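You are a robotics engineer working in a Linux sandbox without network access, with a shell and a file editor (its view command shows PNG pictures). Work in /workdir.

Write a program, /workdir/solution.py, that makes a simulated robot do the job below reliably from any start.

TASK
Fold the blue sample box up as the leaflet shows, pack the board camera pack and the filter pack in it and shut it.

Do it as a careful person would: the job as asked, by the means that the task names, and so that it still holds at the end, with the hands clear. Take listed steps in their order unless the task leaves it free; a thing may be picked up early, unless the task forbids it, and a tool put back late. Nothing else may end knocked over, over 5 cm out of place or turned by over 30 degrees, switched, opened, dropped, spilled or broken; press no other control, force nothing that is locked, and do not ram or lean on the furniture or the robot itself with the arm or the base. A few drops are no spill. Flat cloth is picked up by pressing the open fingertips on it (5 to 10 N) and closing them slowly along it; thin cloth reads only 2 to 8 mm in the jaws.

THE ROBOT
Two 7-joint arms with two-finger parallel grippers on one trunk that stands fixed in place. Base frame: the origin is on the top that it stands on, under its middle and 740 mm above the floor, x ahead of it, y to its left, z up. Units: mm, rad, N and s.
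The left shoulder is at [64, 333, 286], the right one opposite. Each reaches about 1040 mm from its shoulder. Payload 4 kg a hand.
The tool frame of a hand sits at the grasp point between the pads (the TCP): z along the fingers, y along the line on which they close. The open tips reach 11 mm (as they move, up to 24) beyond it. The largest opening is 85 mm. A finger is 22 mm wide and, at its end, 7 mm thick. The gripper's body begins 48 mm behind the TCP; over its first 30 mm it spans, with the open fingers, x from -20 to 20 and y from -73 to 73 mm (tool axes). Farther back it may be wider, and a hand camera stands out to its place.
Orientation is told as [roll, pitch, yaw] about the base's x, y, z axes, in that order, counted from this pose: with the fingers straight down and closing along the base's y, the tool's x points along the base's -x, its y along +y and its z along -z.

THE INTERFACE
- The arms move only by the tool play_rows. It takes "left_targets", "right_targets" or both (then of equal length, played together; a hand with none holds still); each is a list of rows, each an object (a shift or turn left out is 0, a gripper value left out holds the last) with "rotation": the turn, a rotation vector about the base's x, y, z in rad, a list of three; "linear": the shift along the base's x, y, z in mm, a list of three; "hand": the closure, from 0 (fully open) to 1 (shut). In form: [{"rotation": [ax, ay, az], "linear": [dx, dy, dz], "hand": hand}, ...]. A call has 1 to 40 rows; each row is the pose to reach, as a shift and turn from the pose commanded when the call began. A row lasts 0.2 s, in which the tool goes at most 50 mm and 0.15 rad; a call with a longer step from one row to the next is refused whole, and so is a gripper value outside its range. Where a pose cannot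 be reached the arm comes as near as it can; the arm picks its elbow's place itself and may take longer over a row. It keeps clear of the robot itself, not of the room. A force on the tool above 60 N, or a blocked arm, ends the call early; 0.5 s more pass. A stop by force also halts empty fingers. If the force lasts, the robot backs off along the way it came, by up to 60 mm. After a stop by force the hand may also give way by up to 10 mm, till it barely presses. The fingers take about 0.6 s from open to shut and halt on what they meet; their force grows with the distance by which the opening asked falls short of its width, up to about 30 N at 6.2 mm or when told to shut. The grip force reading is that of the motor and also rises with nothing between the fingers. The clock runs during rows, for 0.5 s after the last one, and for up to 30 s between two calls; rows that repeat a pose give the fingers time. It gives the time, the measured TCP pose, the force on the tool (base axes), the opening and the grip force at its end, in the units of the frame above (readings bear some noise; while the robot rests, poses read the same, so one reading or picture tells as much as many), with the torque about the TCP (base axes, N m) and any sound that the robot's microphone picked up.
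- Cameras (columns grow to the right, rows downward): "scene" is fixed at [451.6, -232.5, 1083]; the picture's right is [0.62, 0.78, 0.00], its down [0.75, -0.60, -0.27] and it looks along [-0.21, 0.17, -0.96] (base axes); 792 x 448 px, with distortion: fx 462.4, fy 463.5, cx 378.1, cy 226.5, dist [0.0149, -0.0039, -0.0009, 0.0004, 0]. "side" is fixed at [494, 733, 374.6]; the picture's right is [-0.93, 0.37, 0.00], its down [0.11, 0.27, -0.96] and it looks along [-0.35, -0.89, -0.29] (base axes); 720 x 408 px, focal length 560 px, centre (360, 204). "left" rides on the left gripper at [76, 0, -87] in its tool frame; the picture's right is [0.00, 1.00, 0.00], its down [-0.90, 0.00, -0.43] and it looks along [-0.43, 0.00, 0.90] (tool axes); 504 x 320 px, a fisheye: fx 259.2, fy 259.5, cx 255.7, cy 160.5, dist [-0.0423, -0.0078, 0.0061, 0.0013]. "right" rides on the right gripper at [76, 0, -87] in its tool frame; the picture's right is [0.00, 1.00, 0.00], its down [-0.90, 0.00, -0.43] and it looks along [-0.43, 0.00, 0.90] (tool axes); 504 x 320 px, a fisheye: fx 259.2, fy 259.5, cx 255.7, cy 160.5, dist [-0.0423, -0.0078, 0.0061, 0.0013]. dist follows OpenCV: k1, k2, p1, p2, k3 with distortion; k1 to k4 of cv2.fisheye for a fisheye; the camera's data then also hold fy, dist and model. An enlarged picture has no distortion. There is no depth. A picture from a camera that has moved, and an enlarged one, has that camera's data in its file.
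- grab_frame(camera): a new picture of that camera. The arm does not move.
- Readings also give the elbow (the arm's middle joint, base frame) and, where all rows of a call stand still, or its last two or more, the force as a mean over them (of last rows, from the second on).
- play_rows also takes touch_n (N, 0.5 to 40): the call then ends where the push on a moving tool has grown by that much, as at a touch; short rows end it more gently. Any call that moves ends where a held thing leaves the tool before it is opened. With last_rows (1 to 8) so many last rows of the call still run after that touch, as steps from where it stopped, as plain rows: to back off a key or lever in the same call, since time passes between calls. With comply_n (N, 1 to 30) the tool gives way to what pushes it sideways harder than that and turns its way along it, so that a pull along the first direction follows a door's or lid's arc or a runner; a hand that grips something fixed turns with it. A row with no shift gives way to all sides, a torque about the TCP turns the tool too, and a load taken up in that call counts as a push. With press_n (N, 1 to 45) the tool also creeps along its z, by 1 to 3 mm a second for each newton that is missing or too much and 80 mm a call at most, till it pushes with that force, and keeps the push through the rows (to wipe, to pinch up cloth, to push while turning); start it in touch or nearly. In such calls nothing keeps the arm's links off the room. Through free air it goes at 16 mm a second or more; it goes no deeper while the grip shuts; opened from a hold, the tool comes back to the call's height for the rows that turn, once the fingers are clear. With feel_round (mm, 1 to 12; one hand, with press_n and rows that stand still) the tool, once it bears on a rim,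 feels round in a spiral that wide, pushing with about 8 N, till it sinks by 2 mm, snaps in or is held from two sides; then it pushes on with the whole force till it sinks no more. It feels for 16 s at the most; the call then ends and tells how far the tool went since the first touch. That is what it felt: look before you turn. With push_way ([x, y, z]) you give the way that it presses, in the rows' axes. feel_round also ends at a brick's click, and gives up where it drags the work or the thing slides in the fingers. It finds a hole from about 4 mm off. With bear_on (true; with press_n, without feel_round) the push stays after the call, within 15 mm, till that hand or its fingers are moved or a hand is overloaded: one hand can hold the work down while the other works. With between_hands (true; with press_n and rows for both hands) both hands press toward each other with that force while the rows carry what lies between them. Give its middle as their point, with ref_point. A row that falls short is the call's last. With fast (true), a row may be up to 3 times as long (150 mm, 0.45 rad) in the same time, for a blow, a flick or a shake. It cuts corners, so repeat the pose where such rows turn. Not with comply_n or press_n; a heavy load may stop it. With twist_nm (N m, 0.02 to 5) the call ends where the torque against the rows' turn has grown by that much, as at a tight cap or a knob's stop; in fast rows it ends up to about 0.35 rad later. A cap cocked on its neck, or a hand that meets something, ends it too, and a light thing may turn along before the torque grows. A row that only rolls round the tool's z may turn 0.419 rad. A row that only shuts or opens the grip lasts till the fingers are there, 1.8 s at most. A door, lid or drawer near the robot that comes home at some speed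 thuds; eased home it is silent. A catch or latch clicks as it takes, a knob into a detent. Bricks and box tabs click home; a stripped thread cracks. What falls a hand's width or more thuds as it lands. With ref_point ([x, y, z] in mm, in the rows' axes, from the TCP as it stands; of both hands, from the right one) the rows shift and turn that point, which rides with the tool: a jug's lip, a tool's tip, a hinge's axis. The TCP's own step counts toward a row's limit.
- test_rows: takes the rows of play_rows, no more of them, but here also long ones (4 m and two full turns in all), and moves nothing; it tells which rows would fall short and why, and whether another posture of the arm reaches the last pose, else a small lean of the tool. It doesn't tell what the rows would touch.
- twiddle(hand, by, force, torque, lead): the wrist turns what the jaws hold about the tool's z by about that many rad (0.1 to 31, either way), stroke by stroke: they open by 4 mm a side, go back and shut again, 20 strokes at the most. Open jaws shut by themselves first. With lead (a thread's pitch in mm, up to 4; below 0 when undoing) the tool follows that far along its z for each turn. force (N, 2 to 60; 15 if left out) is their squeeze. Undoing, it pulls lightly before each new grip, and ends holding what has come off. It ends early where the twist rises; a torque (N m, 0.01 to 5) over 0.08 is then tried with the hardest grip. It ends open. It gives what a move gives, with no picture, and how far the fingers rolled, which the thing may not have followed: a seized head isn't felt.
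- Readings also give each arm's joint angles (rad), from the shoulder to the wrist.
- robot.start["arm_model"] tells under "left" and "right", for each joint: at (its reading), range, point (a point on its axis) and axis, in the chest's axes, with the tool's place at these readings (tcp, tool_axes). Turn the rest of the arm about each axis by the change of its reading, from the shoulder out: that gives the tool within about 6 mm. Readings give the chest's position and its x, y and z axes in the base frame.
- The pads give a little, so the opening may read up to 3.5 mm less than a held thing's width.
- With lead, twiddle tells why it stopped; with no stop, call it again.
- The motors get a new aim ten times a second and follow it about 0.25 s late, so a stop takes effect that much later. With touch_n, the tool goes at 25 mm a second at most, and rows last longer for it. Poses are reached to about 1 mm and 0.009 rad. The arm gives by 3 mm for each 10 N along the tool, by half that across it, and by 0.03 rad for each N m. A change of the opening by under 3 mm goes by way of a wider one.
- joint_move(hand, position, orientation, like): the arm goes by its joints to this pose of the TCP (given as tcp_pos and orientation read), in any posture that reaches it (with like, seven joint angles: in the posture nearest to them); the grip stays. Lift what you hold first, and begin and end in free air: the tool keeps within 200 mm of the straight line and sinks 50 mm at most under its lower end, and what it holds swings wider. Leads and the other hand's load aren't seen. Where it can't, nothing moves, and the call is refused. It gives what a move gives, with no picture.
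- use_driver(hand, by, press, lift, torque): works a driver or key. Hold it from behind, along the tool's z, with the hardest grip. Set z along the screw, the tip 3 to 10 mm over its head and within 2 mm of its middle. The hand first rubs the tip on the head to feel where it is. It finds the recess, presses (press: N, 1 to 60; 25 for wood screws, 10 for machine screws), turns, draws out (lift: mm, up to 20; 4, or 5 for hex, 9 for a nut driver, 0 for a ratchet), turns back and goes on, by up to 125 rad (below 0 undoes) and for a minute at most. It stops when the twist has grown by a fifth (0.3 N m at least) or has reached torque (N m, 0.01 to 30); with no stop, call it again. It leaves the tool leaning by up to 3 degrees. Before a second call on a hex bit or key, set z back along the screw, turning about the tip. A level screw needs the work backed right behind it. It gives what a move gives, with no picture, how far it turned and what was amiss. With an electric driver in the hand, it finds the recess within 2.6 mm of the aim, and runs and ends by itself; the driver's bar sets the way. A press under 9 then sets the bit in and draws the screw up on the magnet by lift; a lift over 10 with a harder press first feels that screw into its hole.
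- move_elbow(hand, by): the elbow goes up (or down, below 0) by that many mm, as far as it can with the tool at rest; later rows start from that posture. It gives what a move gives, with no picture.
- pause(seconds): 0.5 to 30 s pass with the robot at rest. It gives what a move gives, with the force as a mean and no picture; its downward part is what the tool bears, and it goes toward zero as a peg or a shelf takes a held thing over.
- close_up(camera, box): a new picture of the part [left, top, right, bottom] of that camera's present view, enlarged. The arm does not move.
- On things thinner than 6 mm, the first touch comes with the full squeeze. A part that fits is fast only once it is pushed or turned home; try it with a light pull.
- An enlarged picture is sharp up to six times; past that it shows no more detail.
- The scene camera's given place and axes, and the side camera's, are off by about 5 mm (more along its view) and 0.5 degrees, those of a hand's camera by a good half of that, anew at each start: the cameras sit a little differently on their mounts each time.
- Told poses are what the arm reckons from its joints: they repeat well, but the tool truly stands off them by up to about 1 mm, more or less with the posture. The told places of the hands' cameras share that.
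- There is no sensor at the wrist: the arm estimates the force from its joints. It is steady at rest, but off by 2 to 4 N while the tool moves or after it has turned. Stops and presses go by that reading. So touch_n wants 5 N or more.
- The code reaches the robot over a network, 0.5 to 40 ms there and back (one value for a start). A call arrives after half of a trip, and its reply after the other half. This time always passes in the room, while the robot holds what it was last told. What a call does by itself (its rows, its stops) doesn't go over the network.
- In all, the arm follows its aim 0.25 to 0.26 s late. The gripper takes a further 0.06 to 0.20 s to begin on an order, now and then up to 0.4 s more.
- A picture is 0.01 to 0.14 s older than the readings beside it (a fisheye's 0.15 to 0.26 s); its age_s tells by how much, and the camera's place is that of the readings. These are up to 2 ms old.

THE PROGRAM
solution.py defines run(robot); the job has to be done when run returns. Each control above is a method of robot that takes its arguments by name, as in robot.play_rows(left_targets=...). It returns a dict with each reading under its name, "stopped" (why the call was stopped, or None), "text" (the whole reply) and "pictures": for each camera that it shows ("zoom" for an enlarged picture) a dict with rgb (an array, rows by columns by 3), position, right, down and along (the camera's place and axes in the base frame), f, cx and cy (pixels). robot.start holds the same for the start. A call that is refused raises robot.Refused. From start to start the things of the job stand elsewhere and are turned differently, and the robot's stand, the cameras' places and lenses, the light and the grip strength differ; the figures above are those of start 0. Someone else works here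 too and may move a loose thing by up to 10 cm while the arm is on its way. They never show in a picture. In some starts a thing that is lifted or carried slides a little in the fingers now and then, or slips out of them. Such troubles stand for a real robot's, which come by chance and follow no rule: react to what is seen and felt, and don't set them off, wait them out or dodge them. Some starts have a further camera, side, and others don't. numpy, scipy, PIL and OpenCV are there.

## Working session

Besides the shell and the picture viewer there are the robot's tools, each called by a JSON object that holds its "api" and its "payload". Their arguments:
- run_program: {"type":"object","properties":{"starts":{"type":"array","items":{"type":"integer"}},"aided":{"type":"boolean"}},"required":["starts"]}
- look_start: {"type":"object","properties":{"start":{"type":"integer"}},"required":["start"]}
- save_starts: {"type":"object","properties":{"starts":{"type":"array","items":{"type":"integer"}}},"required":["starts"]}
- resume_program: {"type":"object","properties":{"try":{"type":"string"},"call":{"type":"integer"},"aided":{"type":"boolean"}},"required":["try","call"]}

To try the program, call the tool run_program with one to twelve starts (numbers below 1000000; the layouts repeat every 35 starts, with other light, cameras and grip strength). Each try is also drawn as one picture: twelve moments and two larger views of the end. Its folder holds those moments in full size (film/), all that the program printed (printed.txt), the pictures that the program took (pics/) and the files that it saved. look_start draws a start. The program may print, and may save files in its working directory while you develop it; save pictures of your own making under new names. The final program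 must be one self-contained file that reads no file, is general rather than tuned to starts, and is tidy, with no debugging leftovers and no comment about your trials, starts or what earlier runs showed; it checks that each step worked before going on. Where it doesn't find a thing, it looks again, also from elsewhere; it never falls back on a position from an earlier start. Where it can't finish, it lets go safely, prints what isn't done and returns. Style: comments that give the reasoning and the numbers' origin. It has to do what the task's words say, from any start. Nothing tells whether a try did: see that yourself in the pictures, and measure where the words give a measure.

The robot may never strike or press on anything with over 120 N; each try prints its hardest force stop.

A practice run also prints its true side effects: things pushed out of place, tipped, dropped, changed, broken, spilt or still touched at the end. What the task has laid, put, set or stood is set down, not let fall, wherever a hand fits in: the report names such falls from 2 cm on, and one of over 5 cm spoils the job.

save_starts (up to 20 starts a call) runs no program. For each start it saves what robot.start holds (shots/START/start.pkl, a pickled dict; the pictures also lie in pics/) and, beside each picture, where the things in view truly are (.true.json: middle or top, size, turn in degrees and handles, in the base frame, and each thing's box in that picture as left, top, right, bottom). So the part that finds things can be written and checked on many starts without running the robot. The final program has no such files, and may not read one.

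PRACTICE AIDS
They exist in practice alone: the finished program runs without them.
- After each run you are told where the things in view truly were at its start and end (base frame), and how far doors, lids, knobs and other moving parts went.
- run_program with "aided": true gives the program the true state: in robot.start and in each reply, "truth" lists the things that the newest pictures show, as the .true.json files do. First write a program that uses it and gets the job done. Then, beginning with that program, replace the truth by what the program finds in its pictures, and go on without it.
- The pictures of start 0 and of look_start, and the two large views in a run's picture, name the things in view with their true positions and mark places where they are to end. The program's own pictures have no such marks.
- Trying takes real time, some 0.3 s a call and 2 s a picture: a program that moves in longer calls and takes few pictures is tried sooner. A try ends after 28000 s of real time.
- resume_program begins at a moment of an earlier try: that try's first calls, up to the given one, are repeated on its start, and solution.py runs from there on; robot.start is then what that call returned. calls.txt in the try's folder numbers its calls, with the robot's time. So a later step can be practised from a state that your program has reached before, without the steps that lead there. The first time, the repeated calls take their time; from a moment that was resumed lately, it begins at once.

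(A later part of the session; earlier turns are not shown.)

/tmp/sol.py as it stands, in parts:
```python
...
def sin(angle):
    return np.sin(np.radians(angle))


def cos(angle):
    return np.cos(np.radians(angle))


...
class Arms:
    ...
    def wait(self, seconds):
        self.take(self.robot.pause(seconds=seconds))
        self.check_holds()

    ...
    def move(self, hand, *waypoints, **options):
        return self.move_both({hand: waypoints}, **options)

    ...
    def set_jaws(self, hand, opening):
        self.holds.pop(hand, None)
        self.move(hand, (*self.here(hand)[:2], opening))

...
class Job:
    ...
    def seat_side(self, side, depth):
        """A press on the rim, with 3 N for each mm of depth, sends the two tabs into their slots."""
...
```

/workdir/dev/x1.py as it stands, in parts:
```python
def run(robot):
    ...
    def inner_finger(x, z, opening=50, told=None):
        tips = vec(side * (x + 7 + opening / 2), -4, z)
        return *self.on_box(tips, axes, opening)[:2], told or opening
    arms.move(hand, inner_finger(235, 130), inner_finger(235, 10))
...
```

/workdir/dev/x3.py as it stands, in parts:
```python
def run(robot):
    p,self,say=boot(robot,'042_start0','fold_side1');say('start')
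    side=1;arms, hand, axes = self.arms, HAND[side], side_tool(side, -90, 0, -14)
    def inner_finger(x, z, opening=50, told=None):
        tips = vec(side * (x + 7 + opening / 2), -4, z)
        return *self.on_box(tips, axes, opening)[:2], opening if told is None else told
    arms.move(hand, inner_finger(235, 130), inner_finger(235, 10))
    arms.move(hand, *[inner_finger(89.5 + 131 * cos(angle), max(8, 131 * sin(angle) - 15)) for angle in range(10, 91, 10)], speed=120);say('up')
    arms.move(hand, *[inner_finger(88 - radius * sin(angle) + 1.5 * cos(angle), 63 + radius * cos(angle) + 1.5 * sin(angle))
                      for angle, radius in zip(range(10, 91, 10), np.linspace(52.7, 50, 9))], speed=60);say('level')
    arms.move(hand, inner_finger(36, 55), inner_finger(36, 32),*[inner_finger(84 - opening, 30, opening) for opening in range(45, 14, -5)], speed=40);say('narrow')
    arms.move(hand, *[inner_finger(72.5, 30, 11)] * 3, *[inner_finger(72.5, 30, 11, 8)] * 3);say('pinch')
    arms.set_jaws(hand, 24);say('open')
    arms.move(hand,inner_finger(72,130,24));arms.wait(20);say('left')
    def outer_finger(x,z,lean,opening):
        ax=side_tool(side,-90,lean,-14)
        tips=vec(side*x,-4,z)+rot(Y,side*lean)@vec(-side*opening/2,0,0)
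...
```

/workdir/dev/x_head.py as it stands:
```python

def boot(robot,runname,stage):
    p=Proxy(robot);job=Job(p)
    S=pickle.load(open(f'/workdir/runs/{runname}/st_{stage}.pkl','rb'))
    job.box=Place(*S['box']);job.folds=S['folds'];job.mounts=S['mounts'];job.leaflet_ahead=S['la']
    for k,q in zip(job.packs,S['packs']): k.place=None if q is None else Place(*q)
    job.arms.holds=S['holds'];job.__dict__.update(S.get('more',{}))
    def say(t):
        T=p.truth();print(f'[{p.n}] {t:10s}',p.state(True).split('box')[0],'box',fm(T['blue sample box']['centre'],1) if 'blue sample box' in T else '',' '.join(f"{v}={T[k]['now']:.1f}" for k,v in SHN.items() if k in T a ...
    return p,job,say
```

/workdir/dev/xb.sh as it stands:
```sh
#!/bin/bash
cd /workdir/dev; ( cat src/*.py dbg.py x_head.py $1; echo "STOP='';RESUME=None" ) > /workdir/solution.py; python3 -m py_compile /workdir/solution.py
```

```bash
cd /workdir/dev
python3 - <<'E'
s=open('x1.py').read()
i=s.index("    arms.move(hand, *[inner_finger(88 - radius")
s=s[:i].replace("told or opening","opening if told is None else told")+'''    arms.move(hand,*[inner_finger(88 - radius * sin(angle) + 1.5 * cos(angle), 63 + radius * cos(angle) + 1.5 * sin(angle))
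        for angle,radius in ((10,52),(20,52),(30,50),(40,44),(50,36),(60,30),(70,28),(80,28),(90,28))],speed=60);say('level')
    for z in ZS:
        arms.move(hand,inner_finger(60,z),speed=30);say(f'z{z}')
    arms.wait(3);say('held')
    arms.move(hand,inner_finger(34,54),speed=60);say('out')
    arms.move(hand,inner_finger(34,33),speed=60);say('down')
    for opening,z in ((43,27),(36,22),(29,18),(22,16),(16,15)):
        arms.move(hand,inner_finger(84-opening,z,opening),speed=40);say(f'narrow{opening}')
    arms.move(hand, *[inner_finger(72.5, 15, 11,7)] * 4);say('pinch');print(p.last['left_finger_force'],p.last['left_opening'])
    for z in (11,8):
        arms.move(hand, inner_finger(72.5, z, 11, 7),speed=15);say(f'down{z}')
    arms.set_jaws(hand, 24);say('open')
    self.seat_side(side,5);say('seat')
    print(' '*3000)
'''
open('x9.py','w').write('ZS=(62,59,56)\n'+s)
E
./xb.sh x9.py
```

```text
(no output)
```

{"api": "resume_program", "payload": {"try": "042_start0", "call": 179, "aided": true}}

```text
start 0: the program ran to its end; ended at 428 s after 22 calls; force stops 0; side effects: sample box front is still touched; picture: runs/051_start0/film.png
truly, at the start (base frame, mm): blue sample box middle [169.0, -107.0, 2.0], turned 96.0 degrees; board camera pack middle [215.0, -410.0, 10.0], turned -5.0 degrees; blue sample box inside top [165.0, -108.0, 3.0], turned 96.0 degrees; filter pack middle [93.0, 232.0, 9.0], turned -19.0 degrees; blue sample box front wall middle [253.0, -99.0, 2.0], turned to 0.0 degrees (shut 90.0, open 0.0); blue sample box right front ear middle [240.0, 9.0, 2.0], turned to -0.0 degrees (shut 90.0, open 0.0); blue sample box left front ear middle [262.0, -207.0, 2.0], turned to -0.0 degrees (shut 90.0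, open 0.0); blue sample box right outer wall middle [157.0, 11.0, 2.0], turned to -0.0 degrees (shut 90.0, open 0.0); blue sample box left outer wall middle [181.0, -226.0, 2.0], turned to -0.0 degrees (shut 90.0, open 0.0); blue sample box right wall top middle [153.0, 45.0, 2.0], turned to 0.0 degrees (shut 90.0, open 0.0); blue sample box left wall top middle [184.0, -260.0, 2.0], turned to 0.0 degrees (shut 90.0, open 0.0); blue sample box right inner wall middle [150.0, 78.0, 2.0], turned to 0.0 degrees (shut 90.0, open 0.0); blue sample box left inner wall middle [188.0, -293.0, 2.0], turned to 0.0 degrees (shut 90.0, open 0.0); blue sample box back wall middle [85.0, -116.0, 2.0], turned to -0.0 degrees (shut 90.0, open 0.0); blue sample box right back ear middle [75.0, -8.0, 2.0], turned to 0.0 degrees (shut 90.0, open 0.0); blue sample box left back ear middle [97.0, -224.0, 2.0], turned to 0.0 degrees (shut 90.0, open 0.0)
truly, at the end (base frame, mm): blue sample box middle [251.0, 2.0, 2.0], turned 90.0 degrees; board camera pack middle [215.0, -410.0, 10.0], turned -5.0 degrees; blue sample box inside top [247.0, 2.0, 3.0], turned 90.0 degrees; filter pack middle [243.0, 373.0, 9.0], turned 0.0 degrees; blue sample box left front ear middle [280.0, -85.0, 31.0], turned to 86.7 degrees (shut 90.0, open 0.0); blue sample box right wall top middle [251.0, 87.0, 63.0], turned to 80.6 degrees (shut 90.0, open 0.0); blue sample box front wall middle [304.0, 1.0, 32.0], turned to 90.3 degrees (shut 90.0, open 0.0); blue sample box right lid wing middle [189.0, 101.0, 115.0], turned to 1.3 degrees (shut 90.0, open 0.0); blue sample box right inner wall middle [251.0, 83.0, 34.0], turned to 98.6 degrees (shut 90.0, open 0.0); blue sample box right outer wall middle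 [251.0, 90.0, 32.0], turned to 89.6 degrees (shut 90.0, open 0.0); blue sample box right front ear middle [281.0, 86.0, 31.0], turned to 89.5 degrees (shut 90.0, open 0.0); blue sample box right back ear middle [218.0, 87.0, 33.0], turned to 89.4 degrees (shut 90.0, open 0.0); blue sample box left back ear middle [217.0, -86.0, 33.0], turned to 82.2 degrees (shut 90.0, open 0.0); blue sample box left outer wall middle [250.0, -117.0, 2.0], turned to 0.4 degrees (shut 90.0, open 0.0); blue sample box lid middle [187.0, 2.0, 115.0], turned to 0.6 degrees (shut 90.0, open 0.0); blue sample box left wall top middle [249.0, -151.0, 2.0], turned to -0.2 degrees (shut 90.0, open 0.0)
truly, parts that move: blue sample box front wall turns from 90 (shut) to 0 (open) degrees: 0 at the start, 0 to 90.3 on the way, 90.3 at the end; blue sample box right front ear turns from 90 (shut) to 0 (open) degrees: -0 at the start, -0 to 89.8 on the way, 89.5 at the end; blue sample box left front ear turns from 90 (shut) to 0 (open) degrees: -0 at the start, -0 to 86.7 on the way, 86.7 at the end; blue sample box right outer wall turns from 90 (shut) to 0 (open) degrees: -0 at the start, -0 to 90.3 on the way, 89.6 at the end; blue sample box left outer wall turns from 90 (shut) to 0 (open) degrees: -0 at the start, -0 to 0.5 on the way, 0.4 at the end; blue sample box right wall top turns from 90 (shut) to 0 (open) degrees: 0 at the start, 0 to 95.4 on the way, 80.6 at the end; blue sample box left wall top turns from 90 (shut) to 0 (open) degrees: 0 at the start, -0.2 to 0 on the way, -0.2 at the end; blue sample box right inner wall turns from 90 (shut) to 0 (open) degrees: 0 at the start, 0 to 102 on the way, 98.6 at the end
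```

```bash
cd /workdir/dev; grep -v '^ *$' ../runs/051_start0/printed.txt | cut -c1-160 | tail -28
```

```text
[0] start      t=396 L(360 419 245) F(-2 -0 -0) o84 R(303 -55 58) F(-0 1 0) o3  box (250.0 2.0 2.0) B=82.8 rfe=86.5 rbe=81.4 ro=21.6 lo=0.5 lt=-0.2 li=0.1
[2] up         t=402 L(258 123 136) F(1 -0 3) o50 R(303 -55 58) F(-0 -0 -0) o3  box (250.0 2.0 2.0) B=81.4 rfe=89.2 rbe=88.5 ro=85.5 rt=7.7 ri=6.9 lo=0.5 lt=-0.
[3] level      t=404 L(259 94 86) F(-3 1 6) o50 R(303 -56 58) F(-1 1 2) o3  box (250.0 1.0 2.0) rfe=89.5 rbe=89.4 ro=89.4 rt=77.1 ri=18.1 lo=0.5 lt=-0.2
[4] z62        t=405 L(259 94 84) F(-3 0 6) o50 R(304 -56 58) F(-1 1 -0) o3  box (250.0 1.0 2.0) rfe=89.4 rbe=89.3 ro=89.2 rt=81.5 ri=21.5 lo=0.4 lt=-0.2
[5] z59        t=406 L(259 93 81) F(-3 -1 7) o50 R(304 -56 58) F(-1 1 -0) o3  box (250.0 1.0 2.0) B=82.5 rfe=89.4 rbe=89.3 ro=89.1 rt=85.4 ri=25.0 lo=0.4 lt=-0.
[6] z56        t=406 L(259 93 78) F(-3 -1 7) o50 R(304 -56 58) F(-1 1 0) o3  box (250.0 2.0 2.0) B=83.0 rfe=89.4 rbe=89.3 ro=89.0 rt=87.7 ri=30.7 lo=0.4 lt=-0.2
[7] held       t=410 L(259 94 78) F(-2 -1 6) o50 R(304 -56 58) F(-1 1 -1) o3  box (250.0 2.0 2.0) B=84.0 rfe=89.4 rbe=89.3 ro=89.0 rt=91.5 ri=29.2 lo=0.4 lt=-0.
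[8] out        t=411 L(259 68 75) F(0 -1 1) o50 R(304 -56 58) F(-0 0 -0) o3  box (250.0 1.0 2.0) B=84.2 rfe=89.7 rbe=89.8 ro=90.2 rt=86.9 ri=20.9 lo=0.4
[9] down       t=412 L(259 68 54) F(-2 -3 3) o50 R(304 -56 58) F(-1 1 -1) o3  box (250.0 2.0 2.0) B=84.3 rfe=89.8 rbe=89.8 ro=90.3 rt=92.5 ri=36.1 lo=0.4
[10] narrow43   t=412 L(259 72 48) F(-2 -3 4) o43 R(304 -55 58) F(-1 2 -0) o3  box (250.0 2.0 2.0) B=84.6 rfe=89.7 rbe=89.7 ro=90.2 rt=93.8 ri=45.2 lo=0.4
[11] narrow36   t=414 L(260 75 44) F(-3 -3 3) o37 R(304 -55 58) F(-2 3 0) o3  box (251.0 2.0 2.0) B=84.9 rfe=89.5 rbe=89.5 ro=89.8 rt=94.5 ri=54.3 lo=0.4 lt=-0.
[12] narrow29   t=415 L(259 78 41) F(-1 -3 4) o29 R(303 -55 58) F(-1 3 -0) o3  box (250.0 2.0 2.0) B=85.1 rfe=89.5 rbe=89.4 ro=89.7 rt=95.4 ri=63.1 lo=0.4 lt=-0
[13] narrow22   t=416 L(260 80 41) F(-3 -6 6) o25 R(304 -55 58) F(-1 3 -2) o3  box (251.0 2.0 2.0) B=85.2 rfe=89.4 rbe=89.4 ro=89.1 rt=94.7 ri=67.1 lo=0.4 lt=-0
[14] narrow16   t=417 L(260 83 42) F(-2 -4 9) o21 R(304 -54 58) F(-1 5 -1) o3  box (251.0 3.0 2.0) B=85.2 rfe=89.4 rbe=89.3 ro=88.9 rt=83.4 ri=83.3 lo=0.4 lt=-0
[15] pinch      t=419 L(260 87 41) F(-2 -2 10) o10 R(304 -55 58) F(-0 4 -2) o3  box (251.0 2.0 2.0) B=85.1 rfe=89.5 rbe=89.5 ro=89.7 rt=78.3 ri=102.0 lo=0.4 lt=
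7.9 9.6
   [16] >> heard: click, click
[16] down11     t=420 L(260 87 39) F(-3 -2 16) o10 R(304 -55 58) F(0 3 -2) o3  box (251.0 2.0 2.0) B=85.1 rfe=89.5 rbe=89.5 ro=89.8 rt=80.3 ri=100.0 lo=0.4 lt=-
[17] down8      t=421 L(260 87 37) F(-3 -1 17) o10 R(304 -55 58) F(0 3 -2) o3  box (251.0 2.0 2.0) B=85.1 rfe=89.5 rbe=89.5 ro=89.9 rt=80.4 ri=100.0 lo=0.4 lt=-
[18] open       t=423 L(260 87 37) F(-1 -1 2) o24 R(304 -55 58) F(-0 2 -1) o3  box (251.0 2.0 2.0) B=85.1 rfe=89.5 rbe=89.4 ro=89.6 rt=80.5 ri=98.7 lo=0.4 lt=-0
[22] seat       t=428 L(256 85 115) F(-2 -2 1) o0 R(304 -55 58) F(-0 1 -0) o3  box (251.0 2.0 2.0) rfe=89.5 rbe=89.4 ro=89.6 rt=80.6 ri=98.6 lo=0.4 lt=-0.2
```

```bash
cd /workdir/dev; ls; wc -l src/*; cat b.sh
```

```text
a.png
b.png
b.sh
cam.py
dbg.py
e1.py
e10.py
e11.py
e12.py
e13.py
e14.py
e15.py
e16.py
e17.py
e18.py
e19.py
e2.py
e20.py
e21.py
e22.py
e3.py
e4.py
e5.py
e6.py
e7.py
e8.py
e9.py
ed.py
fa.py
geo.py
ik.py
lib0.py
lv.py
m0.png
m1.png
m2.png
map.py
mock.py
model.py
mont.py
ov.py
p.sh
q.sh
run.sh
src
src_040
steps.py
t.sh
t1.py
t2.py
t3.py
t4.py
tv.py
x1.py
x2.py
x3.py
x4.py
x5.py
x6.py
x7.py
x8.py
x9.py
x_head.py
xb.sh
z.py
  209 src/1_geo.py
  232 src/2_see.py
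  271 src/3_arms.py
  540 src/4_job.py
  514 src/5_fold.py
 1766 total
#!/bin/bash
# b.sh [STOP] [run stage] : dev build ; b.sh final : plain build
cd /workdir/dev
if [ "$1" = final ]; then cat src/*.py > /workdir/solution.py; exit; fi
R=None; [ -n "$2" ] && R="('$2','$3')"
( cat src/*.py dbg.py; [ -f extra.py ] && cat extra.py; echo "STOP='$1';RESUME=$R" ) > /workdir/solution.py; python3 -m py_compile /workdir/solution.py
```

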